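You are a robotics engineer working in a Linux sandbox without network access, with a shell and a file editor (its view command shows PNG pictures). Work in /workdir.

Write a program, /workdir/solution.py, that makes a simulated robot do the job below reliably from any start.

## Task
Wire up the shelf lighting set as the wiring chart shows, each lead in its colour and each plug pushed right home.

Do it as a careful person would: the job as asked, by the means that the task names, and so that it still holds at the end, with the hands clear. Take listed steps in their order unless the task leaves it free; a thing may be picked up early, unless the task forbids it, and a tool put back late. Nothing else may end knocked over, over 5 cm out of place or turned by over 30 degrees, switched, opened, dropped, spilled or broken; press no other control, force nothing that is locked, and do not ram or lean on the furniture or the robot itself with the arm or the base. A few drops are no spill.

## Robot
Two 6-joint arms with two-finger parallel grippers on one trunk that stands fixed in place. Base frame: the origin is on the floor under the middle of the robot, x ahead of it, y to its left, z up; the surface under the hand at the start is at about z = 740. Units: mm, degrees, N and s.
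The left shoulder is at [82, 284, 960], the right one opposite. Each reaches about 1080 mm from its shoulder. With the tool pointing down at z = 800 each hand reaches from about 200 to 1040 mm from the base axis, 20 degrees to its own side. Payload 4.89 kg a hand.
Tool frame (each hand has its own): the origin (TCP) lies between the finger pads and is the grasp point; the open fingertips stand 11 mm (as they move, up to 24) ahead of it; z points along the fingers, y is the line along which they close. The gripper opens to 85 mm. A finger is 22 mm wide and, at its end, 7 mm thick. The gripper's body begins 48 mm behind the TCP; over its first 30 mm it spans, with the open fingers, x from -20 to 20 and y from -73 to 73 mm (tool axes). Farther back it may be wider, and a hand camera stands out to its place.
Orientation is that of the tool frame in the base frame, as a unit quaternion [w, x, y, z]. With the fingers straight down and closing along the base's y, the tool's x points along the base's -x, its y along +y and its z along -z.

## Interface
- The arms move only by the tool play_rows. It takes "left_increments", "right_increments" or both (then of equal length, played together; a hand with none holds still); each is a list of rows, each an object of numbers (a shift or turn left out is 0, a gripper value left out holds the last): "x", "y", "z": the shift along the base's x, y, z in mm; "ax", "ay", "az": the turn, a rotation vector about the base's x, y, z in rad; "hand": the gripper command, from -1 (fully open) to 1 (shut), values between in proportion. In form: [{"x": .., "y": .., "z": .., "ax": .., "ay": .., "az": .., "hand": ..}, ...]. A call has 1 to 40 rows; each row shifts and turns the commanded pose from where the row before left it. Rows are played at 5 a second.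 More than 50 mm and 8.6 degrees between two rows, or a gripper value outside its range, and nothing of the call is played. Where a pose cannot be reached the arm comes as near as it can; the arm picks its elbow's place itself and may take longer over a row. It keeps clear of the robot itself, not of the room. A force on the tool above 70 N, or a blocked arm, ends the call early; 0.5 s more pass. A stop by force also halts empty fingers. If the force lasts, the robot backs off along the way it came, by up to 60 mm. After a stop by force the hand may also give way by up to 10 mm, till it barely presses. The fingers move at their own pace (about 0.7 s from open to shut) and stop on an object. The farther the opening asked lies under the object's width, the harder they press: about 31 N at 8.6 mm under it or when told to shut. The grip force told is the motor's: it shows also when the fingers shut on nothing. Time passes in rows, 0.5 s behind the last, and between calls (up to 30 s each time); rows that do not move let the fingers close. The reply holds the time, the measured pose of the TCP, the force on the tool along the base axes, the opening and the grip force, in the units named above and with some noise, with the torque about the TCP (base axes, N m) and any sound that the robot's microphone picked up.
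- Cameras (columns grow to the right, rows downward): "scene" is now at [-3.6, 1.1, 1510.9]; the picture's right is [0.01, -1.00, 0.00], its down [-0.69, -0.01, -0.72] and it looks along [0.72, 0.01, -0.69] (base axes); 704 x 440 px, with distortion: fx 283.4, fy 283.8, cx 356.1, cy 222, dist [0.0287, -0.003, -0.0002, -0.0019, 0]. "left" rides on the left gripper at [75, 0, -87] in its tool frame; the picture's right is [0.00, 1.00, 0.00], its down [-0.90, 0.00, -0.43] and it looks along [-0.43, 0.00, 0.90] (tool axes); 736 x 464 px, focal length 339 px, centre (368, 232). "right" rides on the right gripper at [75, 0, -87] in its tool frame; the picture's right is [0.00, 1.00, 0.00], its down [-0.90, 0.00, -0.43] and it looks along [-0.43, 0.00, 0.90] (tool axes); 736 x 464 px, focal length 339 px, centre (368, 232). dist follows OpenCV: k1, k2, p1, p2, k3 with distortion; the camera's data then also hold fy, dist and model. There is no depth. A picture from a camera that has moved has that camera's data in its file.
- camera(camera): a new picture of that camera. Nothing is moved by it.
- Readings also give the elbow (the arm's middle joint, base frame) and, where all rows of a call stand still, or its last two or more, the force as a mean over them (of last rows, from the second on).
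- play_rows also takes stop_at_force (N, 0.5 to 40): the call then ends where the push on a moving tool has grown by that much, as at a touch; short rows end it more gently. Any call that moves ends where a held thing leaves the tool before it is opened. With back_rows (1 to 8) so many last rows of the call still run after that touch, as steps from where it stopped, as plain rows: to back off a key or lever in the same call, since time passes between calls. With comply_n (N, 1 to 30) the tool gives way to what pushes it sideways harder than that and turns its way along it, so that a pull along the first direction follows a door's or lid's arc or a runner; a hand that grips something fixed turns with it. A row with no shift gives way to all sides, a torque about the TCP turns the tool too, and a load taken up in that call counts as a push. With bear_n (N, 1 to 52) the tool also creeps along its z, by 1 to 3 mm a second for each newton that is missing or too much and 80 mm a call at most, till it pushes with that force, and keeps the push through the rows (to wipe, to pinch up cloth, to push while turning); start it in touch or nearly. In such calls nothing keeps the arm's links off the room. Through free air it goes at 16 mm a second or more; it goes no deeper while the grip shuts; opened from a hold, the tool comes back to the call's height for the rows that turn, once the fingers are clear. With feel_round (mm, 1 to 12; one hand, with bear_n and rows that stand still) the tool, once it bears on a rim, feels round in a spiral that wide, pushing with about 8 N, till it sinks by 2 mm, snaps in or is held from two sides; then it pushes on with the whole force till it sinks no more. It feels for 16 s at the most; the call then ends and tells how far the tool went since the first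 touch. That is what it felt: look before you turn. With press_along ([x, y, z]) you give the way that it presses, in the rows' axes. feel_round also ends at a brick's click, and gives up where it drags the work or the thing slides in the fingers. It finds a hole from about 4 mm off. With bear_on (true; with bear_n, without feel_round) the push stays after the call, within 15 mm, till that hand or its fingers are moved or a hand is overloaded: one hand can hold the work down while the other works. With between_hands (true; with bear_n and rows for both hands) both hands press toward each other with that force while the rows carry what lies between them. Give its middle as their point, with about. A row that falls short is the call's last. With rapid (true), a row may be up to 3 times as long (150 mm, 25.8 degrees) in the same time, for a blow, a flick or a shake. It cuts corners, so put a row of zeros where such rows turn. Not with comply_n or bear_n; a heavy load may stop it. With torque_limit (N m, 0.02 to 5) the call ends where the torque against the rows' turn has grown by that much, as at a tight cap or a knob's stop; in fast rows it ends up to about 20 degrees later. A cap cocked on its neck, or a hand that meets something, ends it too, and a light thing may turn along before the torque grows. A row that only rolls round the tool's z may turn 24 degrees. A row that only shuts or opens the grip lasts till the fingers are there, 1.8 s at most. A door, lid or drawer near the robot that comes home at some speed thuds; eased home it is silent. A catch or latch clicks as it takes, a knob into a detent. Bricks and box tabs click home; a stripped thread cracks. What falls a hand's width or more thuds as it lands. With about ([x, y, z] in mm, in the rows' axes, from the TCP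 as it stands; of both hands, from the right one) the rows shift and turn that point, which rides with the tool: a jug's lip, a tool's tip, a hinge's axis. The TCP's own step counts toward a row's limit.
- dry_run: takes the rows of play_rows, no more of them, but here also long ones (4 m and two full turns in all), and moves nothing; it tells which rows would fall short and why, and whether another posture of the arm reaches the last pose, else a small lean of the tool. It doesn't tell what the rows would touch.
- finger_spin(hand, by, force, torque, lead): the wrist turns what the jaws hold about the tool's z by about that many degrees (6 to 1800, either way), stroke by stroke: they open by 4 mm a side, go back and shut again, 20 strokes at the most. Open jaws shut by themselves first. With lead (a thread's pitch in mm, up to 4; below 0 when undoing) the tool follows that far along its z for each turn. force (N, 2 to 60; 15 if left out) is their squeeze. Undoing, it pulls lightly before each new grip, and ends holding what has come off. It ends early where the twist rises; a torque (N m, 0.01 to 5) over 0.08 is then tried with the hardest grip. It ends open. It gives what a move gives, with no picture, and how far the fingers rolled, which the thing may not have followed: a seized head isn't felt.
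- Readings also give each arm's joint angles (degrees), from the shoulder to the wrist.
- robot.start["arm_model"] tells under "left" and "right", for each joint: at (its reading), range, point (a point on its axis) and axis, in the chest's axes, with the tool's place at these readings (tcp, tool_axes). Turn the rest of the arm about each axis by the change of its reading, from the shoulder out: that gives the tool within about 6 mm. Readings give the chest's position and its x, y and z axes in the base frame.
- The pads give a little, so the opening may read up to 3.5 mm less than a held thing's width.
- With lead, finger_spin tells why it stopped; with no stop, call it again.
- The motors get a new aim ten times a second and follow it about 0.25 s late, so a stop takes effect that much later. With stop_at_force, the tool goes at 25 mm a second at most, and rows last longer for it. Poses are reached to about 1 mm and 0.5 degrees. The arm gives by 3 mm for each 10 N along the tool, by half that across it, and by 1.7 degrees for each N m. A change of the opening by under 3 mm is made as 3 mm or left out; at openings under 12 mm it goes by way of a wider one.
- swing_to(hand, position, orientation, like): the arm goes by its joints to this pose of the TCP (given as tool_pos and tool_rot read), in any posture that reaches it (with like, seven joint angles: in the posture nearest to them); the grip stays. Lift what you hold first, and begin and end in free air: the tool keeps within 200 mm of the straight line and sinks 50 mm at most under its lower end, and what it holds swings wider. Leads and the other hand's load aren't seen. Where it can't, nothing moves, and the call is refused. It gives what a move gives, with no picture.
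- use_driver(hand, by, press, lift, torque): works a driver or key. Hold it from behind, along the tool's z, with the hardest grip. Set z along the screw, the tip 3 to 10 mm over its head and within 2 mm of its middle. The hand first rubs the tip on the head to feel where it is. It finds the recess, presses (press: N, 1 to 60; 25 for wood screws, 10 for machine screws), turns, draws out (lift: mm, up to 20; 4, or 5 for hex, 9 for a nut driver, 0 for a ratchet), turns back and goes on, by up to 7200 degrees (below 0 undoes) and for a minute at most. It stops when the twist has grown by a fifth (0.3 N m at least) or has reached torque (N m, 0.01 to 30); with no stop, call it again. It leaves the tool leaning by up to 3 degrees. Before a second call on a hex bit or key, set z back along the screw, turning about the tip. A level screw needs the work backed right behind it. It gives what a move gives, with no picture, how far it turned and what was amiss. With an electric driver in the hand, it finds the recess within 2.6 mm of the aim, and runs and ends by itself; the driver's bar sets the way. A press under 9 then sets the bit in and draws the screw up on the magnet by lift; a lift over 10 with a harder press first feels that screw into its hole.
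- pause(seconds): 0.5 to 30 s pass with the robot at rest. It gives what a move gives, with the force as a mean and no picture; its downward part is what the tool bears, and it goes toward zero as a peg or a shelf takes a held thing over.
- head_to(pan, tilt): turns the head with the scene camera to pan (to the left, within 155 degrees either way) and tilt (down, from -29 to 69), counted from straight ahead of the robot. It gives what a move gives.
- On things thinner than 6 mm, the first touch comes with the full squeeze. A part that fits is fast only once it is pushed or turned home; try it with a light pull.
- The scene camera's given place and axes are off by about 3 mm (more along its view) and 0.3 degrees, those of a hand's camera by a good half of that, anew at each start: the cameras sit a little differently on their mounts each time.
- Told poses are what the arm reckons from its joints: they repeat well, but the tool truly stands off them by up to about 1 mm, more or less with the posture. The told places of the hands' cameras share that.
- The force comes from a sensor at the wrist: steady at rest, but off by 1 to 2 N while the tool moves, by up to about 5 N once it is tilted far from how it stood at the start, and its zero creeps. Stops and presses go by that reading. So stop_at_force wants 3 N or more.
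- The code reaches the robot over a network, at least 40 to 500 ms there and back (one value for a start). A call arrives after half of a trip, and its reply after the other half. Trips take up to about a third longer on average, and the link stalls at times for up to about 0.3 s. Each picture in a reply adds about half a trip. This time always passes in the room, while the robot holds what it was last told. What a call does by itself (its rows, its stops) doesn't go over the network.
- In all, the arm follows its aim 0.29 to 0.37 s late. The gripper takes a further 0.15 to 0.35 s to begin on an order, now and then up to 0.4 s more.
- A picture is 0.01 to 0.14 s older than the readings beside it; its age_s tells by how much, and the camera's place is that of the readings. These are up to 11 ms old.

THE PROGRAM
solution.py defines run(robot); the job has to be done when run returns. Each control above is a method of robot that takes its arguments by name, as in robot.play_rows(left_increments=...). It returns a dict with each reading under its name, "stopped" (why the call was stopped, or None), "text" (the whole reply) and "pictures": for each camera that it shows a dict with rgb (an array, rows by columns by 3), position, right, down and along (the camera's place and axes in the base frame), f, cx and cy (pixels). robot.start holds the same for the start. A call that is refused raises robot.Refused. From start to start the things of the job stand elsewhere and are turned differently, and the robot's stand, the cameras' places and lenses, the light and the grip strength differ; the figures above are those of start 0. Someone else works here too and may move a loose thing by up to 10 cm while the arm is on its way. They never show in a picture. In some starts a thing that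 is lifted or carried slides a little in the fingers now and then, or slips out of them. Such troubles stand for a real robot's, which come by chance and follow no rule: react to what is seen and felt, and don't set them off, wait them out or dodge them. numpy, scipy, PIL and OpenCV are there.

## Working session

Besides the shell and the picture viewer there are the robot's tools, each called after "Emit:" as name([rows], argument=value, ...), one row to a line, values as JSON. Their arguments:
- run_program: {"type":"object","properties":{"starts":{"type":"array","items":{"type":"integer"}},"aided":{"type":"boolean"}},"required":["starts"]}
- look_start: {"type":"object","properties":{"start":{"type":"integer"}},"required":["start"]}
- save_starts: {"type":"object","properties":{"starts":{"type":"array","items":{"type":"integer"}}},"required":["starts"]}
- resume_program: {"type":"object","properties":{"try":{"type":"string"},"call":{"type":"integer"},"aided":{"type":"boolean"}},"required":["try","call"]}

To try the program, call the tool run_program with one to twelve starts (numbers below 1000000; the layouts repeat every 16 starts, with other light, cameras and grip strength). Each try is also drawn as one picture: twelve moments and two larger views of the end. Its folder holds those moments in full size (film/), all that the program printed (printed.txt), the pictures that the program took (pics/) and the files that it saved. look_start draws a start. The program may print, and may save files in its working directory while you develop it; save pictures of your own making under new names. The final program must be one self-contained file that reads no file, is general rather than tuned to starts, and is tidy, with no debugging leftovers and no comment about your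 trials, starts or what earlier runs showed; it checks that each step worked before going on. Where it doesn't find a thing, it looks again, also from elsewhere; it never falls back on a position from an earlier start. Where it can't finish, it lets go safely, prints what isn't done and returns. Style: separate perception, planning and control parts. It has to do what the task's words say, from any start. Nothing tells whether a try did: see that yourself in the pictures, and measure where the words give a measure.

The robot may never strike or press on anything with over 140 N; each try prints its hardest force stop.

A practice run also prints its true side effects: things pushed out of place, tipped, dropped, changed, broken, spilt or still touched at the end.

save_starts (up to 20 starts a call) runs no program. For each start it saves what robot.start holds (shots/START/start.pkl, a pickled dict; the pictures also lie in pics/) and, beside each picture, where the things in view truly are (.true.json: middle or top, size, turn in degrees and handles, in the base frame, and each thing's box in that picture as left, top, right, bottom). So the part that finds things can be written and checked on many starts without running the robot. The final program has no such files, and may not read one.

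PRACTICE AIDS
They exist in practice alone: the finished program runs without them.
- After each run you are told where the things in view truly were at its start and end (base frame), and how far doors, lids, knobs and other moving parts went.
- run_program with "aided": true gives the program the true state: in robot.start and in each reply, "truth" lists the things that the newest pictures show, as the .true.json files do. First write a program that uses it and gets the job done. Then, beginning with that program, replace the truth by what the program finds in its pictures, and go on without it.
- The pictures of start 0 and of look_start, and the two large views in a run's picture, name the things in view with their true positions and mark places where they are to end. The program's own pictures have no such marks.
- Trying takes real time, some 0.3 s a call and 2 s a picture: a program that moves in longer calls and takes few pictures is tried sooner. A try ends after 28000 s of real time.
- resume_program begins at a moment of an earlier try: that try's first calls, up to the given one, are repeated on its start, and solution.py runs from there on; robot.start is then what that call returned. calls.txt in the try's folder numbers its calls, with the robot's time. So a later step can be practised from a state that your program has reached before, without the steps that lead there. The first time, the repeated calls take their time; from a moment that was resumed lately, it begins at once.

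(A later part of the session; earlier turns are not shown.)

```bash
cd /workdir/dev && cat src/30_lead_vision.py
```

```text
# ======================================================================================
# Perception: plugs and leads
# ======================================================================================

# Each lead's red, green and blue as multiples of the bench's.
LEAD_TINTS = {"red": (1.46, 0.68, 0.83), "yellow": (1.68, 1.78, 0.75),
              "blue": (0.52, 1.0, 2.3), "white": (1.8, 2.24, 2.85)}


@dataclass
class Bench:
    """The bench top with the row of boxes on it; extent is [front x, right y, left y]."""
    z: float
    row: Row
    extent: np.ndarray = None

    def margin(self, points):
        """How far points lie inside the front and side edges."""
        if self.extent is None:
            return np.full(np.shape(points)[:-1], np.inf)
        x, y = points[..., 0], points[..., 1]
        return np.minimum(x - self.extent[0], np.minimum(y - self.extent[1], self.extent[2] - y))


class Look:
    """A view split into how much each lead colour covers each pixel."""

    def __init__(self, view, bench):
        self.view = view
        height, width = view.rgb.shape[:2]
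        floor = view.on_plane(grid(np.arange(0, height, 2), np.arange(0, width, 2))[..., ::-1], bench.z * UP, UP)
        ahead = (view.depth(floor) > 0) & (bench.row.gap(floor) > 1) & (bench.margin(floor) > 2)
        self.gripper = view.gripper_mask()
        self.on_bench = np.kron(ahead, np.ones((2, 2), bool))[:height, :width] & ~self.gripper
        rgb = cv2.GaussianBlur(view.rgb.astype(np.float32), (0, 0), 0.6) + 4
        pixels = rgb[::3, ::3][self.on_bench[::3, ::3]]
        brown = pixels[(pixels[:, 0] > 1.25 * pixels[:, 2]) & (pixels[:, 0] < 2.4 * pixels[:, 2])]
        relative = rgb / np.median(brown if len(brown) > 50 else rgb.reshape(-1, 3), axis=0)
        red, blue = np.log(relative[..., 0] / relative[..., 1]), np.log(relative[..., 2] / relative[..., 1])
        self.brightness = relative[..., 1]
        self.wood = np.hypot(red, blue) < 0.13
        cool = blue - red
        near_blue = cv2.dilate((cool > 0.9).astype(np.uint8), np.ones((5, 5), np.uint8)) > 0
        near_blue &= (self.brightness < 1.4) | (cool > 0.9)
        kinds = {"red": (red > 0.03) & (red > -1.2 * blue) & (cool < 0.1), "yellow": (blue < -0.03) & (red <= -1.2 * blue),
                 "blue": (cool > 0) & near_blue, "white": (cool > 0) & ~near_blue}
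        self.cover = {}
        for colour, tint in LEAD_TINTS.items():
            wood, lead = np.moveaxis(relative @ np.linalg.pinv(np.array([(1, 1, 1), tint], np.float32)), -1, 0)
            share = lead / np.maximum(lead + np.maximum(wood, 0), 1e-3)
            self.cover[colour] = (np.clip((share - 0.08) / 0.72, 0, 1) * kinds[colour]).astype(np.float32)
        self.anything = np.minimum(sum(self.cover.values()), 1)

    def telling(self, colour):
        """Where the picture can tell this colour from what lies behind it."""
        return self.on_bench if colour == "white" else ~self.gripper


@dataclass(eq=False)
class Plug:
    """A plug: the middle of its body and the way its pin points; socket is where it is seated."""
    colour: str
    centre: np.ndarray
    heading: float
    pitch: float = 0.0
    roll: float = 0.0
    doubt: float = 0.0
    socket: Socket = None

    @property
    def axes(self):
        return frame(self.heading, self.pitch, self.roll)

    def along(self, distance):
        return self.centre + distance * self.axes[:, 0]

    @property
    def tail(self):
        return self.along(-BODY_LENGTH / 2 - BOOT_LENGTH)

    @property
    def tip(self):
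        return self.along(BODY_LENGTH / 2 + PIN_LENGTH[self.colour])


def seated_plug(socket, row):
    return Plug(socket.colour, socket.point - BODY_LENGTH / 2 * row.inward, row.heading, socket=socket)


def plug_parts(colour):
    """Points on the plug's three convex parts (body, boot and pin), in its own axes."""
    def circle(x, radius):
        angles = np.arange(16) * math.pi / 8
        return np.c_[np.full(16, x), radius * np.cos(angles), radius * np.sin(angles)]

    half, bevel = BODY_LENGTH / 2, 2.2
    rounds = np.array([d for d in itertools.product((0, 1), repeat=3) if any(d)], float)
    corner = np.array([half, BODY_WIDTH / 2, BODY_WIDTH / 2]) - bevel + bevel * rounds / np.linalg.norm(rounds, axis=1)[:, None]
    tip, radius = half + PIN_LENGTH[colour], PIN_RADIUS[colour]
    return (np.vstack([corner * signs for signs in itertools.product((-1, 1), repeat=3)]),
            np.vstack([circle(-half, 4.2), circle(-half - BOOT_LENGTH, 3.0)]),
            np.vstack([circle(half, radius), circle(tip - 0.5 * radius, radius), circle(tip, 0.5 * radius)]))


PLUG_PARTS = {colour: plug_parts(colour) for colour in COLOURS}


def plug_hulls(view, plug):
    """Each part's outline in a picture: (its corners in the plug's axes, their pixels)."""
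    hulls, axes = [], plug.axes
    for points in PLUG_PARTS[plug.colour]:
        uv = view.project(plug.centre + points @ axes.T)
        order = cv2.convexHull(uv.astype(np.float32), returnPoints=False).ravel()
        hulls.append((points[order], uv[order]))
    return hulls


def plug_mask(view, plug, grow=0):
    mask = np.zeros(view.rgb.shape[:2], np.uint8)
    for _, uv in plug_hulls(view, plug):
        cv2.fillConvexPoly(mask, (uv * 16).round().astype(np.int32), 1, shift=4)
    return cv2.dilate(mask, np.ones((2 * grow + 1,) * 2, np.uint8)) > 0


def plug_outline(view, plug):
    """Points round the plug's silhouette: in its own axes, their outward normals in the picture,
    and the number of the part that each belongs to."""
    hulls, found = plug_hulls(view, plug), []
    sides = []
    for _, uv in hulls:
        edges = np.roll(uv, -1, 0) - uv
        lengths = np.maximum(np.linalg.norm(edges, axis=1), 1e-9)
        sides.append((lengths, np.c_[edges[:, 1], -edges[:, 0]] / lengths[:, None]))
    scale = view.focal / view.depth(plug.centre)
    for k, ((points, uv), (lengths, normals)) in enumerate(zip(hulls, sides)):
        run = np.r_[0, np.cumsum(lengths)]
        stops = np.arange(0, run[-1], 1.3 * scale)
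        index = np.minimum(np.searchsorted(run, stops, "right") - 1, len(uv) - 1)
        share = ((stops - run[index]) / lengths[index])[:, None]
        local = points[index] * (1 - share) + np.roll(points, -1, 0)[index] * share
        pixels = uv[index] * (1 - share) + np.roll(uv, -1, 0)[index] * share
        keep = local[:, 0] > -BODY_LENGTH / 2 - BOOT_LENGTH + 1
        for j, (_, other) in enumerate(hulls):
            if j != k:
                keep &= (pixels @ sides[j][1].T - (other * sides[j][1]).sum(1)).max(1) > 0.8 * scale
        found.append((local[keep], normals[index][keep], np.full(keep.sum(), k)))
    return [np.concatenate(column) for column in zip(*found)]


def outline_misses(look, plug, reach, telling):
    """Per outline point, how far outward (mm) the picture's edge lies; NaN where none is in reach.
    Also gives the points, their normals, and whether the picture can tell and shows the plug there."""
    view = look.view
    local, normals, parts = plug_outline(view, plug)
    scale = view.focal / view.depth(plug.centre)
    steps = np.linspace(-reach, reach, 25)
    pixels = view.project(plug.centre + local @ plug.axes.T)
    uv = pixels[:, None] + normals[:, None] * (steps * scale)[:, None]
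    pin = parts == 2
    cover = np.where(pin[:, None], sample(look.cover["white"], uv), sample(look.cover[plug.colour], uv))
    beyond = pixels + normals * 0.8 * scale
    usable = np.where(pin, sample(telling["white"], beyond), sample(telling[plug.colour], beyond)) > 0.99
    falls = (cover[:, :-1] >= 0.5) & (cover[:, 1:] < 0.5)
    places = steps[:-1] + (steps[1] - steps[0]) * (cover[:, :-1] - 0.5) / np.maximum(cover[:, :-1] - cover[:, 1:], 1e-6)
    nearest = np.where(falls, np.abs(places), np.inf).argmin(1)
    misses = np.where(falls.any(1) & usable, places[np.arange(len(places)), nearest], np.nan)
    filled = sample(look.anything, pixels - normals * 1.1 * scale) > 0.4
    return misses, local, normals / scale, usable, filled


def moved_plug(plug, change):
    """The plug shifted along its level axes (forward, left, up) and turned (heading, pitch, roll)."""
    return Plug(plug.colour, plug.centre + frame(plug.heading) @ change[:3], plug.heading + change[3],
                plug.pitch + change[4], plug.roll + change[5])


def fit_plug(looks, guess, leeway, starts=(0,)):
    """Fits the plug's shape to its outline in these looks. leeway is how far the guess may be off,
    as for moved_plug; starts are forward shifts to begin from. Gives the plug and
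    the share of its outline that the pictures bear out."""
    leeway, results = np.asarray(leeway, float), []
    telling = [{c: look.telling(c).astype(np.float32) for c in {"white", guess.colour}} for look in looks]
    for forward in starts:
        change = np.array([forward, 0, 0, 0, 0, 0], float)
        for reach in (5.0, 4.0, 3.0, 2.2, 1.6, 1.3, 1.2, 1.2):
            plug = moved_plug(guess, change)
            nudged = [moved_plug(guess, change + 0.1 * unit) for unit in np.eye(6)]
            placings = [(p.centre, p.axes.T) for p in [plug] + nudged]
            normal, right, tally = np.diag(leeway ** -2), -change / leeway ** 2, np.zeros(3)
            for look, tells in zip(looks, telling):
                misses, local, normals, usable, filled = outline_misses(look, plug, reach, tells)
                seen = ~np.isnan(misses)
                uv = look.view.project(np.array([centre + local[seen] @ axes for centre, axes in placings]))
                jacobian = ((uv[1:] - uv[0]) * normals[seen]).sum(-1).T / 0.1
                weight = (1 + (misses[seen] / (0.35 * reach)) ** 2) ** -2 / 0.55 ** 2
                normal = normal + (jacobian.T * weight) @ jacobian
                right = right + (jacobian.T * weight) @ misses[seen]
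                tally += (np.abs(misses[seen]) < 0.7).sum(), (usable & ~filled).sum(), usable.sum()
            change = change + np.linalg.solve(normal, right)
        results.append(((tally[0] - tally[1]) / max(tally[2], 25), change))
    quality, change = max(results, key=lambda r: r[0] - 0.004 * ((r[1] / leeway) ** 2).sum())
    return moved_plug(guess, change), float(quality)


def held_plug(view, expected):
    """The plug between the pads, which may have slid or swung from where it is expected, and how
    sharp its outline stands out (0 to 1). Goes by edges, as the hand's shadow dulls the colours."""
    local, normals, parts = plug_outline(view, expected)
    telling = (parts < 2) & ((np.abs(normals[:, 1]) > 0.6) | (local[:, 0] < -BODY_LENGTH / 2 - 1))
    cord = np.array([(-BODY_LENGTH / 2 - BOOT_LENGTH - 2, side * CORD_RADIUS, 0) for side in (-1, 1)])
    local, normals = np.vstack([local[telling], cord]), np.vstack([normals[telling], [(1, 0), (1, 0)]])
    logs = np.log(cv2.GaussianBlur(view.rgb.astype(np.float32), (0, 0), 0.7) + 10)
    inner = np.array(list(itertools.product(np.linspace(-10, 11, 6), (-3, 0, 3), (BODY_WIDTH / 2,))))
    own = colour_likeness(view.rgb, expected.colour)
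    slides = grid(np.arange(-14, 14.1, 0.5), np.arange(-6, 6.1, 1.5)).reshape(-1, 2)
    best = (-np.inf,)
    for pitch in np.arange(-24, 24.1, 3):
        centres = expected.centre + slides @ frame(expected.heading).T[[0, 2]]
        axes = frame(expected.heading, expected.pitch + pitch)
        uv = view.project(centres[:, None] + local @ axes.T)
        contrast = np.linalg.norm(sample(logs, uv + 1.2 * normals) - sample(logs, uv - 1.2 * normals), axis=-1)
        sharpness = (contrast / (contrast + 0.3)).mean(1) * sample(own, view.project(centres[:, None] + inner @ axes.T)).mean(1)
        scores = sharpness - 0.012 * np.sqrt((slides ** 2).sum(1) + (pitch / 3) ** 2)
        k = scores.argmax()
        best = max(best, (scores[k], sharpness[k], *slides[k], pitch))
    _, sharpness, forward, up, pitch = best
    return moved_plug(expected, np.array([forward, 0, up, 0, pitch, 0])), float(sharpness)


def colour_likeness(rgb, colour):
    """Per pixel, from 0 to 1, whether it could show this colour of lead, lit or in shadow."""
    red, green, blue = np.moveaxis(np.log(cv2.GaussianBlur(rgb.astype(np.float32), (0, 0), 1.0) + 6), -1, 0)
    margins = {"red": red - green - 0.45, "yellow": np.minimum(green - blue - 0.4, 0.5 - red + green), "blue": blue - red - 0.3,
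               "white": np.minimum(0.3 - np.abs(red - blue), green - np.median(green) + 0.4)}
    return np.clip(0.5 + margins[colour] / 0.3, 0, 1)


def cord_offset(look, colour, place, heading):
    """How far to the left of a place a cord runs along this heading with nothing beside it, or None."""
    asides = np.arange(-18, 18.1, 0.5)
    offsets = grid(np.arange(-9, 9.1, 1.5), asides)
    uv = look.view.project(place + offsets @ frame(heading).T[:2])
    own, anything = sample(look.cover[colour], uv).mean(0), sample(look.anything, uv).mean(0)
    ridge = np.convolve(own, np.ones(9) / 9, "same") - 0.025 * np.abs(asides)
    k = ridge.argmax()
    beside = (np.abs(asides - asides[k]) > 4.5) & (np.abs(asides - asides[k]) < 8)
    return float(asides[k]) if ridge[k] > 0.35 and anything[beside].mean() < 0.35 else None


def cord_room(look):
    """Per pixel, how deep it lies inside any lead's silhouette (pixels); large where it can't be told."""
    mask = (look.anything > 0.4) | look.gripper | (~look.on_bench & ~look.wood)
    fine = cv2.resize(np.where(mask, np.maximum(look.anything, 0.6), look.anything), None, fx=2, fy=2) > 0.45
    return cv2.resize(cv2.distanceTransform(fine.astype(np.uint8), cv2.DIST_L2, 3), mask.shape[::-1]) / 2


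def things_round(looks, plug, bench):
    """Points inside other cords and plugs that stand up round a plug, higher than a cord lying flat."""
    spread = np.arange(-34, 34.1, 1.25)
    local = np.stack(np.meshgrid(spread, spread, np.arange(2.3, 42, 1.25), indexing="ij"), -1).reshape(-1, 3)
    points = np.array([plug.centre[0], plug.centre[1], bench.z]) + local @ frame(plug.heading).T
    foreign = np.zeros(len(points), bool)
    for look in looks:
        view = look.view
        uv = view.project(points)
        inside = sample(cord_room(look), uv, 50) * view.depth(points) / view.focal > 1.35
        plain = (look.anything > 0.5) & look.on_bench & ~plug_mask(view, plug, 2)
        foreign = (foreign | (sample(plain.astype(np.float32), uv) > 0.5))[inside]
        points = points[inside]
    return points[foreign]


def plug_pattern(colour):
    """Places round a plug seen from above: on its body, on its boot, on its pin, and off it."""
    def patch(xs, ys):
        return np.array(list(itertools.product(xs, ys)), float)

    tip = BODY_LENGTH / 2 + PIN_LENGTH[colour]
    return (patch(np.linspace(-11.5, 11.5, 7), (-4.8, -2.4, 0, 2.4, 4.8)),
            np.vstack([patch((-16, -19), (-2, 2)), patch((-22, -25), (0,))]),
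            patch(np.linspace(17, tip - 2, 3), (0,)),
            np.vstack([patch((-9, -3, 3, 9), (-11.5, 11.5)), patch((18, 21), (-7.5, -5.5, 5.5, 7.5)),
                       patch((-19, -22, -26), (-7, 7)), patch((tip + 3.5, tip + 7), (-1.5, 1.5))]))


def plugs_in_look(look, colour, bench, ys):
    """Likely loose plugs of one colour between two y values, each with its doubt."""
    xs = np.arange(bench.extent[0] - 30, bench.row.middle[0] + 30)
    ys = np.arange(ys[0] - 45, ys[1] + 45)
    places = np.dstack([grid(xs, ys), np.full((len(xs), len(ys)), bench.z + BODY_WIDTH / 2 + 0.5)])
    uv = look.view.project(places)
    own, metal, anything = (sample(layer, uv) for layer in (look.cover[colour], look.cover["white"], look.anything))
    told = sample(look.telling(colour).astype(np.float32), uv)
    if colour == "white":
        own = own * np.clip((sample(look.brightness, uv) - 0.7) / 0.3, 0, 1)
    present = np.maximum(own * (0.35 + 0.65 * told), 0.55 * (anything - own))
    on_cost, pin_cost = -np.log(0.04 + 0.96 * present), -np.log(0.15 + 0.85 * np.maximum(metal, 0.5 * anything))
    off_cost = -np.log(1 - 0.8 * own * told)
    solid = (cv2.blur(own * told, (9, 9)) > 0.55) & (cv2.blur(np.minimum(anything, 1), (9, 9)) > 0.85)
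    solid &= (bench.row.gap(places) > 4) & (bench.margin(places) > -5)
    solid[:40], solid[-30:], solid[:, :45], solid[:, -45:] = False, False, False, False
    cells = np.argwhere(solid[::2, ::2]) * 2.0
    if not len(cells):
        return []
    body, boot, pin, off = plug_pattern(colour)

    def doubts(middles, headings):
        turn = np.radians(headings)[..., None]
        total = 0
        for pattern, cost, weight in ((body, on_cost, 0.5), (boot, on_cost, 0.6), (pin, pin_cost, 0.8), (off, off_cost, 0.5)):
            x = middles[..., :1] + np.cos(turn) * pattern[:, 0] - np.sin(turn) * pattern[:, 1]
            y = middles[..., 1:] + np.sin(turn) * pattern[:, 0] + np.cos(turn) * pattern[:, 1]
            total = total + weight * sample(cost.astype(np.float32), np.stack([y, x], -1)).sum(-1)
        return total

    headings = np.arange(0, 360, 10.0)
    table = doubts(cells[:, None], headings[None])
    fine = np.array(list(itertools.product((-1, 0, 1), (-1, 0, 1), (-5, -2.5, 0, 2.5, 5))))
    plugs = []
    while table.min() < 20 and len(plugs) < 12:
        k, j = np.unravel_index(table.argmin(), table.shape)
        tries = doubts(cells[k] + fine[:, :2], headings[j] + fine[:, 2])
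        best = fine[tries.argmin()]
        centre = np.r_[cells[k] + best[:2] + [xs[0], ys[0]], bench.z + BODY_WIDTH / 2]
        plugs.append(Plug(colour, centre, wrap(headings[j] + best[2]), doubt=float(tries.min())))
        offsets = (cells - cells[k]) @ frame(headings[j])[:2, :2]
        table[(np.abs(offsets[:, 0]) < 20) & (np.abs(offsets[:, 1]) < 9)] = np.inf
    return plugs


def overlapping(first, second):
    offset = (second.centre - first.centre) @ frame(first.heading)
    return abs(offset[0]) < 20 and abs(offset[1]) < 9


class BenchMap:
    """The bench in front of the boxes seen from above, one pixel a millimetre."""

    def __init__(self, looks, bench):
        middle = bench.row.middle
        self.looks, self.bench = looks, bench
        self.origin = np.array([middle[0] - 400, middle[1] - 700])
        cells = grid(np.arange(420.0), np.arange(1400.0)) + self.origin
        self.places = np.dstack([cells, np.full(cells.shape[:2], bench.z + CORD_RADIUS + 1)])
        self.cover = {colour: np.zeros(cells.shape[:2], np.float32) for colour in COLOURS}
        self.wood, self.seen = np.zeros(cells.shape[:2], bool), np.zeros(cells.shape[:2], bool)
        self.stations = np.array([look.view.place[1] for look in looks])
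        nearest = np.abs(cells[0, :, 1, None] - self.stations).min(1)
        self.strips = []
        for look, station in zip(looks, self.stations):
            columns = np.flatnonzero(np.abs(cells[0, :, 1] - station) < nearest + 5)
            strip = np.s_[:, columns[0]:columns[-1] + 1]
            self.strips.append(cells[0, columns[[0, -1]], 1])
            uv = look.view.project(self.places[strip])
            seen = sample((~look.gripper).astype(np.float32), uv) > 0.99
            self.seen[strip] |= seen
            self.wood[strip] |= seen & (sample(look.wood.astype(np.float32), uv) > 0.5)
            for colour in COLOURS:
                cover = sample(look.cover[colour], uv) * seen
                if colour == "white":
                    cover *= np.clip((sample(look.brightness, uv) - 0.8) / 0.4, 0, 1)
                self.cover[colour][strip] = np.maximum(self.cover[colour][strip], cover)
        self.known = self.seen & (bench.row.gap(self.places) > 1) & (bench.margin(self.places) > 0)
        for colour in COLOURS:
            self.cover[colour] *= self.known
        self.anything = np.minimum(sum(self.cover.values()), 1)

    def pixels(self, points):
        return (np.asarray(points)[..., :2] - self.origin)[..., ::-1]

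    def at(self, layer, points, outside=0):
        return sample(layer, self.pixels(points), outside)

    def others(self, lead):
        """Where anything but this lead lies."""
        own = np.zeros(self.anything.shape, np.uint8)
        cv2.polylines(own, [self.pixels(lead.path).round().astype(np.int32)], False, 1, 7)
        for end in lead.ends:
            cv2.polylines(own, [self.pixels([end.tail, end.tip]).round().astype(np.int32)], False, 1, 16)
        return self.anything * (1 - own)

    def look_at(self, point):
        return self.looks[np.abs(self.stations - point[1]).argmin()]

    def bench_extent(self):
        """[front x, right y, left y] of the wooden top, as far as it was seen."""
        rows = np.flatnonzero(self.wood[:, 400:1000].mean(1) > 0.5)
        front = rows[0] if len(rows) else 100
        columns = np.flatnonzero(self.wood[front:front + 250].mean(0) > 0.4)
        sides = columns[[0, -1]] if len(columns) else np.array([0, 1399])
        return np.r_[self.origin[0] + front, self.origin[1] + sides]

    def plugs(self, colour, seated):
        """Likely loose plugs of one colour, the surest first."""
        found = [plug for look, (low, high) in zip(self.looks, self.strips)
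                 for plug in plugs_in_look(look, colour, self.bench, (low - 10, high + 10))]
        kept = []
        for plug in sorted(found, key=lambda p: p.doubt):
            if not any(overlapping(other, plug) for other in kept + seated):
                kept.append(plug)
        return kept

    def shows_seated(self, plug):
        """Whether the nearest look shows this plug standing out of its socket."""
        look = self.look_at(plug.centre)
        points = plug.centre + np.array(list(itertools.product(np.linspace(-13, 1, 5), (-3, 0, 3), (0,)))) @ plug.axes.T
        uv = look.view.project(np.vstack([points, plug.along(-17), plug.along(-21)]))
        return bool(sample(look.cover[plug.colour], uv).mean() > 0.4 and sample(look.anything, uv).mean() > 0.85)


class Trace:
    """Follows a cord from a plug along all smooth ways that the map allows, for its whole length."""
    STEP = 6.0
    TURNS = np.radians([-26, -16, -9, -4, 0, 4, 9, 16, 26])
    TURN_COSTS = np.array([4.0, 1.7, 0.6, 0.12, 0, 0.12, 0.6, 1.7, 4.0])
    BEAM = 600
    LENGTH_SPREAD = 6.0

    def __init__(self, bench_map, costs, plug):
        self.origin = bench_map.origin
        start = cord_start(bench_map, plug)
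        across = np.array([-2, -1, 0, 1, 2.0])
        points = np.repeat(start + across[:, None] * direction(plug.heading + 90)[:2], 5, 0)
        angles = np.radians(plug.heading + 180 + np.tile(across * 6, 5))
        totals = 0.1 * (np.repeat(across, 5) ** 2 + np.tile(across, 5) ** 2)
        self.steps = [(points, angles, totals, None)]
        for _ in range(round((CORD_LENGTH + 4 * self.LENGTH_SPREAD) / self.STEP)):
            angles = (angles[:, None] + self.TURNS).ravel()
            parents = np.repeat(np.arange(len(points)), len(self.TURNS))
            stride = self.STEP * np.c_[np.cos(angles), np.sin(angles)]
            points = points[parents] + stride
            totals = (totals[:, None] + self.TURN_COSTS).ravel() + bench_map.at(
                costs, np.array([points, points - stride / 2]), 1.5).sum(0)
            order = np.argsort(totals)[:4 * self.BEAM]
            cells = np.c_[points[order] / 1.6, angles[order] % (2 * math.pi) / 0.12].astype(np.int64) % 4096
            keep = order[np.sort(np.unique(cells @ [1 << 24, 1 << 12, 1], return_index=True)[1])[:self.BEAM]]
            points, angles, totals = points[keep], angles[keep], totals[keep]
            self.steps.append((points, angles, totals, parents[keep]))

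    def path(self, step, index):
        points = []
        for places, _, _, parents in self.steps[step::-1]:
            points.append(places[index])
            index = None if parents is None else parents[index]
        return np.array(points[::-1])

    def open_end(self):
        """(cost, path) of the best way of the cord's full length, wherever it ends."""
        step = round(CORD_LENGTH / self.STEP)
        return float(self.steps[step][2][0]), self.path(step, 0)

    def to(self, bench_map, plug):
        """(cost, path) of the best way that ends in this plug's boot."""
        goal, best = cord_start(bench_map, plug), (np.inf, 0, 0)
        for step in range(len(self.steps) - 10, len(self.steps)):
            points, angles, totals, _ = self.steps[step]
            ahead, aside = ((goal - points) @ frame(plug.heading)[:2, :2]).T
            costs = (totals + (aside / 3) ** 2 + (np.maximum(np.abs(ahead) - self.STEP / 2, 0) / 2) ** 2
                     + (wrap(np.degrees(angles) - plug.heading) / 18) ** 2
                     + ((step * self.STEP + ahead - CORD_LENGTH) / self.LENGTH_SPREAD) ** 2)
            best = min(best, (float(costs.min()), step, int(costs.argmin())))
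        return best[0], self.path(*best[1:])


def cord_start(bench_map, plug):
    """Where the map shows the end of a plug's boot."""
    if plug.socket is None:
        return plug.tail[:2]
    view = bench_map.look_at(plug.centre).view
    return view.on_plane(view.project(plug.tail), bench_map.places[0, 0], UP)[:2]


def cord_costs(bench_map, colour):
    """Per pixel, the cost of laying a cord of this colour over it."""
    own = cv2.GaussianBlur(bench_map.cover[colour], (0, 0), 0.8)
    hidden = cv2.GaussianBlur(np.maximum(bench_map.anything - bench_map.cover[colour], 0.7 * ~bench_map.known), (0, 0), 1.0)
    return -np.log(np.clip(own / 0.8 + 0.6 * hidden, 0.1, 1)).astype(np.float32)


@dataclass(eq=False)
class Lead:
    """A lead with its one or two found ends; path runs from the first. sureness is by how much any
    other pairing of its first end fits worse."""
    colour: str
    ends: list
    path: np.ndarray
    sureness: float = 0.0

    def path_from(self, end):
        return self.path if end is self.ends[0] else self.path[::-1]

    def both_ends(self):
        """Its two plugs; one that wasn't found is guessed from the path, with endless doubt."""
        if len(self.ends) == 2:
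            return self.ends
        heading = heading_of(self.path[-1] - self.path[-4])
        centre = np.r_[self.path[-1], BENCH_Z + BODY_WIDTH / 2] + (BODY_LENGTH / 2 + BOOT_LENGTH) * direction(heading)
        return self.ends + [Plug(self.colour, centre, heading, doubt=np.inf)]


OPEN_END_COST = 28.0
LOST_LEAD_COST = 150.0


def pair_ends(ends, costs, count):
    """All ways to make up to count leads of these ends, as (cost, pairs), the best first. costs
    has (i, j) for two ends and (i, i) for a lead whose other end wasn't found."""
    ways = []

    def extend(free, pairs, total):
        if len(pairs) == count or not free:
            if all(ends[k].socket is None for k in free):
                ways.append((total + LOST_LEAD_COST * (count - len(pairs)), pairs))
            return
        first = free[0]
        if ends[first].socket is None:
            extend(free[1:], pairs, total)
        for other in free:
            if (first, other) in costs:
                extend([k for k in free[1:] if k != other], pairs + [(first, other)], total + costs[first, other])

    extend(list(range(len(ends))), [], 0.0)
    return sorted(ways, key=lambda way: way[0])


def prejudice(first, second, earlier):
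    """An added cost for pairing two ends, from the earlier leads at whose ends they still lie."""
    def lead_of(plug):
        ends = [(np.linalg.norm(end.centre - plug.centre) + abs(wrap(end.heading - plug.heading)) / 2, k)
                for k, lead in enumerate(earlier) if lead.colour == plug.colour for end in lead.ends]
        distance, k = min(ends, default=(np.inf, 0))
        return earlier[k] if distance < 20 else None

    one, other = lead_of(first), lead_of(second)
    if one is None or other is None or len(one.ends) + len(other.ends) < 4:
        return 0.0
    return min(one.sureness, other.sureness, 20.0) * (-0.4 if one is other else 0.6)


def find_leads(bench_map, colour, count, started, seated, earlier):
    """The count unfinished leads of one colour, of which these started ends are seated."""
    loose = bench_map.plugs(colour, seated)
    wanted = 2 * count - len(started)
    ends = started + loose[:wanted] + [plug for plug in loose[wanted:wanted + 3] if plug.doubt < 14]
    layer = cord_costs(bench_map, colour)
    traces = [Trace(bench_map, layer, end) for end in ends]
    costs, paths = {}, {}
    for i, trace in enumerate(traces):
        cost, paths[i, i] = trace.open_end()
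        costs[i, i] = cost + ends[i].doubt + OPEN_END_COST
        for j in range(i + 1, len(ends)):
            (there, path), (back, back_path) = trace.to(bench_map, ends[j]), traces[j].to(bench_map, ends[i])
            if min(there, back) < 130:
                costs[i, j] = min(there, back) + ends[i].doubt + ends[j].doubt + prejudice(ends[i], ends[j], earlier)
                paths[i, j] = path if there <= back else back_path[::-1]
    ways = pair_ends(ends, costs, count)
    if not ways:
        return []
    leads = []
    for i, j in ways[0][1]:
        rival = next((total for total, pairs in ways
                      if any(a != b and len({a, b} & {i, j}) == 1 for a, b in pairs)), np.inf)
        leads.append(Lead(colour, [ends[i]] if i == j else [ends[i], ends[j]], paths[i, j], rival - ways[0][0]))
    return leads
```

```bash
cd /workdir/dev && cat src/40_planning.py src/50_rig.py
```

```text
# ======================================================================================
# Planning: which sockets belong together, where to look from and how to grip
# ======================================================================================

def wiring(row, chart):
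    """The pairs of sockets to be joined, each with the controller's first, or None where the row
    and the chart don't make up a whole set."""
    def sockets(colour, on_controller):
        return [s for s in row.sockets if s.colour == colour and s.on_controller == on_controller]

    channels, lights = sockets("white", True), sockets("white", False)
    letters = read_letters([light.glyph for light in lights])
    if letters is None or len(channels) != len(chart):
        return None
    pairs = [(channel, lights[letters.index(letter)]) for channel, letter in zip(channels, chart)]
    for number, ((channel, light), letter) in enumerate(zip(pairs, chart), 1):
        channel.name, light.name = f"channel {number}", f"light {letter}"
    for colour in COLOURS[:3]:
        inner, outer = sockets(colour, True), sockets(colour, False)
        if len(inner) != 1 or len(outer) != 1:
            return None
        inner[0].name, outer[0].name = f"the controller's {colour} socket", f"the other {colour} socket"
        pairs.append((inner[0], outer[0]))
    return pairs


def side_of(hand):
    return 1 if hand == "left" else -1


def other_hand(hand):
    return HANDS[hand == "left"]


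def hands_for(point):
    """Both hands, the nearer first."""
    return HANDS if point[1] > 0 else HANDS[::-1]


def parking(hand):
    return Pose(np.array([540.0, 580.0 * side_of(hand), BENCH_Z + 280]), 0.0, 0.0)


def survey_poses(row, shift):
    """Pairs of poses from which the hands' cameras look down on the whole bench, strip by strip."""
    def pose(hand, strip):
        place = row.middle + shift + [-115, side_of(hand) * (70 + 145 * strip), 0]
        return Pose.for_camera([*place[:2], BENCH_Z + 280], 90 * side_of(hand), -12)

    return [{"left": pose("left", 3 - k), "right": pose("right", k)} for k in range(4)]


def close_up_poses(arm, plug, bench):
    """Poses from which a hand's camera sees a plug from both sides and from behind, or None."""
    def first_in_reach(*choices):
        for offsets in choices:
            places = plug.centre + np.array(offsets) @ frame(plug.heading).T[:2]
            poses = [Pose.for_camera([*place[:2], bench.z + 190], plug.heading, 0) for place in places]
            if all(min(bench.row.gap(place), bench.row.gap(pose.point)) > -20 and arm.reaches(pose)
                   for place, pose in zip(places, poses)):
                return poses
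        return None

    sides = first_in_reach(*([(-15, left), (-15, right)] for left, right in ((80, -80), (20, -130), (130, -20))))
    behind = first_in_reach([(-140, 0)], [(-100, 0)], [(-60, 0)], [(-25, 0)])
    return sides + behind if sides and behind else None


def finger_thickness(height):
    """How far a finger and its links stand out from its pad's face, at a height over its tip."""
    return np.interp(height, (3, 8, 33, 44, 70), (7.5, 13.5, 17, 33, 45))


def clears_boxes(pose, opening, bench):
    """Whether the fingers, their links and the camera keep off the boxes."""
    corners = [(x * (PAD_HALF_WIDTH if height < 44 else 20), y * (opening / 2 + finger_thickness(height)), TIP_SHUT - height)
               for height in (0, 8, 20, 33, 44, 52, 60, 70) for x in (-1, 1) for y in (-1, 1)]
    corners += list(CAMERA_MOUNT + 20 * np.array(list(itertools.product((-1, 1), repeat=3))))
    points = pose.point + np.array(corners) @ pose.axes.T
    return bool(np.all((bench.row.gap(points) > 1.5) | (points[:, 2] > bench.z + BOX_HEIGHT)))


def clears_seated(pose, opening, seated):
    """Whether the fingers keep off the plugs that are already in."""
    for plug in seated:
        local = (np.array([plug.along(distance) for distance in range(-24, 14, 6)]) - pose.point) @ pose.axes
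        if np.any((np.abs(local[:, 0]) < PAD_HALF_WIDTH + 10) & (np.abs(local[:, 1]) < opening / 2 + 27)):
            return False
    return True


def in_the_way(pose, opening, points):
    """How many of these points the pads would pinch against the plug, and how much of them the
    fingertips would have to press down."""
    local = (points - pose.point) @ pose.axes
    height, aside = TIP_SHUT - local[:, 2], np.abs(local[:, 1])
    alongside = (np.abs(local[:, 0]) < PAD_HALF_WIDTH) & (aside > BODY_WIDTH / 2)
    pinched = alongside & (aside < opening / 2 + 0.7) & (height > -0.5)
    pressed = alongside & ~pinched & (aside < opening / 2 + finger_thickness(height) + 1)
    return int(pinched.sum()), float(np.clip(height[pressed] + 2.5, 0, 8).sum() / 8)


def tips_pose(place, heading, tilt, lowest):
    """The pose with the fingertips' front corners over a place and their lowest at a height."""
    sine, cosine = math.sin(math.radians(tilt)), math.cos(math.radians(tilt))
    point = place - (TIP_SHUT * sine + PAD_HALF_WIDTH * cosine) * direction(heading)
    return Pose(np.array([point[0], point[1], lowest + TIP_SHUT * cosine + PAD_HALF_WIDTH * abs(sine)]), heading, tilt)


@dataclass
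class Hold:
    """How a plug sits between the pads: its middle in the tool's axes, and by how much the tool
    leans forward when the plug is level."""
    colour: str
    centre: np.ndarray
    tilt: float

    @staticmethod
    def of(plug, pose):
        return Hold(plug.colour, (plug.centre - pose.point) @ pose.axes * [1, 0, 1], pose.tilt - plug.pitch)

    def plug_at(self, pose):
        return Plug(self.colour, pose.point + pose.axes @ self.centre, pose.heading, pose.tilt - self.tilt)

    def pose_for(self, centre, heading):
        return Pose(centre - tool_axes(heading, self.tilt) @ self.centre, heading, self.tilt)

    def at_socket(self, point, row, depth):
        """The pose with the pin's tip so deep in a socket; below 0 it is still outside."""
        return self.pose_for(point + (depth - BODY_LENGTH / 2 - PIN_LENGTH[self.colour]) * row.inward, row.heading)


@dataclass
class Grasp:
    """back_out is how far the plug must be drawn back from under a cord before it is lifted."""
    pose: Pose
    opening: float
    back_out: float
    cost: float


def plug_grasp(plug, tilt, things, seated, bench):
    """The best grip across a plug's body that takes nothing else along, or None."""
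    local = (things - plug.centre) @ frame(plug.heading)
    over_pin = (local[:, 0] > 10) & (local[:, 0] < BODY_LENGTH / 2 + PIN_LENGTH[plug.colour]) & (np.abs(local[:, 1]) < 5)
    back_out = 30.0 * (np.sum(over_pin & (local[:, 2] > 2)) > 3)
    width = BODY_WIDTH + 4 * abs(math.sin(math.radians(2 * plug.roll)))
    grasps = []
    for setback, play, deep in itertools.product((5.5, 3.0, 9.0, 13.0), (9.0, 3.5), (True, False)):
        lowest = max(plug.centre[2] - BODY_WIDTH / 2, bench.z) + (2.0 if deep else 4.8)
        pose = tips_pose(plug.along(BODY_LENGTH / 2 - setback), plug.heading, tilt + plug.pitch, lowest)
        pinched, pressed = in_the_way(pose, width + play, things)
        if (pinched <= 25 and pressed <= 110 and clears_boxes(pose, width + play, bench)
                and clears_seated(pose, width + play, seated)):
            cost = pinched + pressed * (1 if deep else 0.3) + 0.7 * abs(setback - 5.5) + 2 * (not deep) + 1.5 * (play < 6)
            grasps.append(Grasp(pose, width + play, back_out, cost))
    return min(grasps, key=lambda grasp: grasp.cost, default=None)


def serving_hand(arms, plug, socket, bench):
    """The (hand, tilt) with which a plug can be picked up and, given a socket, pushed home; or None."""
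    if abs(plug.heading) > 160:
        return None
    middle = plug.centre if socket is None else (plug.centre + socket.point) / 2
    for tilt, hand in itertools.product((13, 19, 25, 30), hands_for(middle)):
        pose = tips_pose(plug.along(8), plug.heading, tilt, bench.z + 3)
        poses = [pose, pose.shifted(60 * UP)]
        if socket is not None:
            poses.append(Hold.of(plug, pose).at_socket(socket.point, bench.row, PIN_LENGTH[plug.colour] + 6))
        if clears_boxes(pose, BODY_WIDTH + 4, bench) and all(map(arms[hand].reaches, poses)):
            return hand, tilt
    return None


def rake_plan(arms, plug, seated, bench):
    """The hand and the pose whose fingertips touch the top of a plug that lies too near the boxes, or None."""
    for tilt, hand in itertools.product((-6, -3, 0, 3), hands_for(plug.centre)):
        lean = (BOX_HEIGHT - BODY_WIDTH) * math.tan(math.radians(max(-tilt, 0)))
        room = bench.row.gap(plug.centre) - 1.5 - lean
        pose = tips_pose(plug.centre + min(room, 17) * bench.row.inward, bench.row.heading, tilt, bench.z + BODY_WIDTH)
        if room > (BODY_WIDTH / 2 if tilt < 0 else 0) and clears_seated(pose, 8, seated) and arms[hand].reaches(pose):
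            return hand, pose
    return None


def crowding(bench_map, others, centres, headings, length=24, width=14):
    """The share of the room round plugs lying so that other things take up."""
    pattern = grid(np.linspace(-length, length, 17), np.linspace(-width, width, 13)).reshape(-1, 2)
    turn = np.radians(np.asarray(headings, float))[..., None]
    offsets = np.stack([np.cos(turn) * pattern[:, 0] - np.sin(turn) * pattern[:, 1],
                        np.sin(turn) * pattern[:, 0] + np.cos(turn) * pattern[:, 1]], -1)
    return bench_map.at(others, np.asarray(centres)[..., None, :2] + offsets, 1).mean(-1)


def good_place(points, bench):
    """Whether a plug may be left there: clear of the boxes, of what is plugged in and of the edges."""
    return (bench.row.gap(points) > 75) & (bench.margin(points) > 40)


def resting_place(arms, hand, bench_map, task, near):
    """Where a hand may lay a plug down, close to a point, so that it can go to its socket from there."""
    bench = bench_map.bench
    cells = grid(np.arange(-120, 121, 12.0), np.arange(-120, 121, 12.0)).reshape(-1, 2) + near[:2]
    cells = np.c_[cells, np.full(len(cells), bench.z + BODY_WIDTH / 2)]
    cells = cells[good_place(cells, bench)]
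    if task.far_end.socket is not None:
        cells = cells[np.linalg.norm(cells - task.far_end.tail, axis=1) < CORD_LENGTH - 60]
    heading = float(np.clip(task.plug.heading, -80, 80))
    costs = 500 * crowding(bench_map, bench_map.others(task.lead), cells, heading) + 0.3 * np.linalg.norm(cells - near, axis=1)
    for cell in cells[np.argsort(costs)[:60]]:
        plug = Plug(task.plug.colour, cell, heading)
        if (all(arms[hand].reaches(tips_pose(cell, heading, tilt, bench.z)) for tilt in (13, 30))
                and serving_hand(arms, plug, task.socket, bench)):
            return plug
    return None


def drawing_out(arm, hold, bench_map, task, seated):
    """Where to take a lead's first plug before it goes in, so that the trailing one comes out from
    under the other leads and won't have to be led back round their cords; None if there is no need."""
    bench, trailing = bench_map.bench, task.far_end
    if trailing.socket is not None:
        return None
    side = 1 if task.plug.centre[1] > trailing.centre[1] else -1
    first = max([side * trailing.centre[1]] + [side * plug.centre[1] + 35 for plug in seated if side * trailing.centre[1] - 20
                                               < side * plug.centre[1] < side * task.far_socket.point[1]])
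    path, others = task.lead.path, bench_map.others(task.lead)
    x = float(np.clip(trailing.centre[0], bench.row.middle[0] - 200, bench.row.middle[0] - 130))
    options = []
    for y in side * (first + np.arange(0, 161, 10.0)):
        pulled = abs(y - trailing.centre[1])
        along = path[np.abs(path[:, 1] - y).argmin(), 0] if pulled > 20 else trailing.centre[0]
        landing = np.array([x + (along - x) * math.exp(-pulled / CORD_LENGTH), y, bench.z])
        place = np.array([x, y + side * (CORD_LENGTH + 35), bench.z])
        if bench.margin(place) > 0 and arm.reaches(hold.pose_for(place + 60 * UP, 90 * side)):
            cost = (400 * crowding(bench_map, others, landing, 90, width=14 + pulled / 20) + 0.12 * (side * y - first)
                    + 0.6 * max(55 - bench.row.gap(landing), 0) + 25 * (pulled > 0))
            options.append((cost, pulled, place))
    _, pulled, place = min(options, key=lambda option: option[0], default=(0, 0, None))
    if pulled == 0 or side * (place[1] - task.socket.point[1]) < 40:
        return None
    return Plug(task.plug.colour, place, 90.0 * side)


@dataclass
class Tow:
    """Pulling a plug to a free place by its cord: the cord's point, the grip there and the last pose."""
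    hand: str
    place: np.ndarray
    pose: Pose
    last: Pose


TOW_OPENING = 15.0


def tow_plan(arms, bench_map, task, seated, shunned):
    """The best way to pull a plug into the open, gripping the cord away from shunned places; or None."""
    bench, others = bench_map.bench, bench_map.others(task.lead)
    path = task.lead.path_from(task.plug)
    path = np.c_[ndimage.uniform_filter1d(path, 3, axis=0, mode="nearest"), np.full(len(path), bench.z + CORD_RADIUS)]
    options = []
    for k in range(3 if np.isfinite(task.plug.doubt) else 12, len(path) - 14):
        place, away = path[k], heading_of(path[k + 2] - path[k - 2])
        length = k * Trace.STEP + BODY_LENGTH / 2 + BOOT_LENGTH
        bend = abs(wrap(heading_of(path[k + 2] - path[k]) - heading_of(path[k] - path[k - 2])))
        beside = crowding(bench_map, others, place, away, 14, 15)
        if (beside > 0.06 or bend > 25 or bench.margin(place) < 8 or any(np.linalg.norm(place - p) < 25 for p in shunned)
                or bench_map.at(bench_map.cover[task.lead.colour], path[k - 2:k + 3]).mean() < 0.4):
            continue
        turns, further = np.moveaxis(grid(np.arange(-90, 91, 15.0), np.arange(0, 161, 20.0)).reshape(-1, 2), -1, 0)
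        ways = np.array([direction(away + turn) for turn in turns])
        landings, ends = place + further[:, None] * ways, place + (further + length)[:, None] * ways
        fine = good_place(landings, bench) & (bench.row.gap(ends) > 75) & (bench.margin(ends) > 5)
        if task.far_end.socket is not None:
            fine &= np.linalg.norm(ends - task.far_end.tail, axis=1) < CORD_LENGTH - k * Trace.STEP - 30
        costs = (500 * beside + 0.15 * length + 0.1 * further + 0.1 * np.abs(turns)
                 + 300 * crowding(bench_map, others, landings, away + turns)
                 + np.maximum(np.abs(wrap(away + turns + 180)) - 115, 0))
        options += [(costs[j], place, away, turns[j], landings[j], ends[j]) for j in np.flatnonzero(fine)]
    for _, place, away, turn, landing, end in sorted(options, key=lambda option: option[0])[:150]:
        heading = min((wrap(away), wrap(away + 180)), key=abs)
        if not serving_hand(arms, Plug(task.plug.colour, landing + 4.5 * UP, wrap(away + turn + 180)), None, bench):
            continue
        for tilt, hand in itertools.product((0, 10), hands_for(place)):
            pose = tips_pose(place + PAD_HALF_WIDTH * direction(heading), heading, tilt, bench.z + 0.5)
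            last = Pose(pose.point + end - place, float(np.clip(heading + turn, -150, 150)), tilt)
            if (clears_boxes(pose, TOW_OPENING, bench) and clears_seated(pose, TOW_OPENING, seated)
                    and arms[hand].reaches(pose) and arms[hand].reaches(last)):
                return Tow(hand, place, pose, last)
    return None


@dataclass
class Task:
    """A loose plug and its socket, with the lead's other end and that one's socket."""
    lead: Lead
    plug: Plug
    socket: Socket
    far_end: Plug
    far_socket: Socket
    rank: float = 0.0


def open_tasks(bench_map, leads, pairs, seated):
    """What may be done next, ranked: a begun lead is finished first; the rest go from right to left
    along the controller, so that no lead has to be led back round a finished one."""
    taken, row, tasks = [plug.socket for plug in seated], bench_map.bench.row, []
    for lead in leads:
        ends = lead.both_ends()
        fixed = next((end for end in ends if end.socket is not None), None)
        if fixed is None:
            ends = sorted(ends, key=lambda end: end.centre[1])
            free = [pair for pair in pairs if pair[0].colour == lead.colour and not set(pair) & set(taken)]
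            pair = min(free, key=lambda pair: pair[0].point[1])
            sockets = sorted(pair, key=lambda socket: socket.point[1])
            rank = pair[0].point[1] - row.middle[1] + 100 * (lead.colour != "white")
        else:
            pair = next(pair for pair in pairs if fixed.socket in pair)
            sockets = [fixed.socket if end is fixed else pair[pair[0] is fixed.socket] for end in ends]
            rank = -800.0
        others = bench_map.others(lead)
        for own, far in ((0, 1), (1, 0)):
            plug = ends[own]
            if plug.socket is None:
                cost = (40 * sockets[own].on_controller + 0.1 * row.gap(plug.centre) + 3 * min(plug.doubt, 20)
                        + 250 * crowding(bench_map, others, plug.centre, plug.heading, 20, 11) + 4 * max(12 - lead.sureness, 0))
                tasks.append(Task(lead, plug, sockets[own], ends[far], sockets[far], rank + float(cost)))
    return tasks


# ======================================================================================
# Control: the arms
# ======================================================================================

class Rig:
    """The robot's controls together with its newest readings."""
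    ROWS_A_CALL = 40
    TURN_A_ROW = 7.5
    SAFE_Z = BENCH_Z + 100

    def __init__(self, robot):
        self.robot = robot
        self.reading = dict(robot.start)
        self.arms = {hand: Kinematics(robot.start, hand) for hand in HANDS}
        self.mounts, self.mount_axes = {}, {}
        for hand in HANDS:
            camera, rotation = robot.start["pictures"][hand], self.rotation(hand)
            self.mounts[hand] = (np.array(camera["position"]) - self.point(hand)) @ rotation
            self.mount_axes[hand] = rotation.T @ np.array([camera["right"], camera["down"], camera["along"]], float).T

    def call(self, control, **arguments):
        reply = getattr(self.robot, control)(**arguments)
        self.reading.update(reply)
        return reply

    def point(self, hand):
        return np.array(self.reading[f"{hand}_tool_pos"], float)

    def rotation(self, hand):
        return Rotation.from_quat(np.roll(self.reading[f"{hand}_tool_rot"], -1)).as_matrix()

    def force(self, hand):
        return np.array(self.reading[f"{hand}_force"], float)

    def opening(self, hand):
        return float(self.reading[f"{hand}_grip_width"])

    def pose(self, hand):
        rotation = self.rotation(hand)
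        heading = wrap(heading_of(rotation[:, 1]) - 90)
        tilt = math.degrees(math.atan2(rotation[:, 2] @ direction(heading), -rotation[2, 2]))
        return Pose(self.point(hand), heading, tilt)

    def view(self, hand):
        picture = self.call("camera", camera=hand)["pictures"][hand]
        return View(picture, self.point(hand), self.rotation(hand), self.opening(hand),
                    self.mounts[hand], self.mount_axes[hand])

    def rows(self, hand, poses, stride):
        """Increments that lead from the measured pose straight through these poses."""
        last, point, rotation, rows = self.pose(hand), self.point(hand), self.rotation(hand), []
        for pose in poses:
            turn = math.hypot(pose.heading - last.heading, pose.tilt - last.tilt)
            count = max(1, math.ceil(np.linalg.norm(pose.point - last.point) / stride), math.ceil(turn / self.TURN_A_ROW))
            for share in np.arange(1, count + 1) / count:
                step = last.towards(pose, share)
                spin = Rotation.from_matrix(step.axes @ rotation.T).as_rotvec()
                spin *= min(1.0, math.radians(8.5) / max(np.linalg.norm(spin), 1e-9))
                rows.append(dict(zip(("x", "y", "z", "ax", "ay", "az"), map(float, np.r_[step.point - point, spin]))))
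                point, rotation = step.point, Rotation.from_rotvec(spin).as_matrix() @ rotation
            last = pose
        return rows

    def play(self, rows, **options):
        """Plays each hand's rows, together. Gives the last reply."""
        count = max(map(len, rows.values()))
        rows = {hand: own + [{}] * (count - len(own)) for hand, own in rows.items()}
        for first in range(0, count, self.ROWS_A_CALL):
            reply = self.call("play_rows", **options, **{f"{hand}_increments": own[first:first + self.ROWS_A_CALL]
                                                         for hand, own in rows.items()})
            if reply["stopped"]:
                break
        return reply

    def move(self, hand, *poses, stride=45.0, opening=None, **options):
        rows = self.rows(hand, poses, stride)
        if opening is not None:
            rows[0]["hand"] = 1 - 2 * opening / FULL_OPENING
        return self.play({hand: rows}, **options)

    def settle(self, hand, pose, tolerance=0.5):
        """Takes out what a move has left over."""
        for _ in range(3):
            turn = Rotation.from_matrix(pose.axes @ self.rotation(hand).T).magnitude()
            if np.linalg.norm(pose.point - self.point(hand)) < tolerance and math.degrees(turn) < tolerance:
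                return
            self.play({hand: self.rows(hand, [pose], 20.0) + [{}]})

    def grip(self, hand, opening):
        self.play({hand: [{"hand": 1 - 2 * opening / FULL_OPENING}, {}]})

    def route(self, hand, pose):
        """A way to a pose that clears the boxes and all that lies on the bench."""
        here = self.pose(hand)
        if min(here.point[2], pose.point[2]) >= self.SAFE_Z:
            return [pose]
        return ([here.at_height(self.SAFE_Z)] * int(here.point[2] < self.SAFE_Z)
                + [pose.at_height(self.SAFE_Z)] * int(pose.point[2] < self.SAFE_Z) + [pose])

    def travel(self, poses, opening=None):
        """Brings empty hands to their poses."""
        rows = {hand: self.rows(hand, self.route(hand, pose), 48.0) for hand, pose in poses.items()}
        if opening is not None:
            for hand, own in rows.items():
                own[min(len(own) - 1, int(self.point(hand)[2] < self.SAFE_Z) * 2)]["hand"] = 1 - 2 * opening / FULL_OPENING
        return self.play(rows)

    def bring(self, hand, pose, opening):
        """Brings one empty hand to a pose, the other keeping out of its way."""
        other = other_hand(hand)
        if np.linalg.norm(self.point(other) - parking(other).point) > 20:
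            self.travel({other: parking(other)})
        self.travel({hand: pose}, opening)
```

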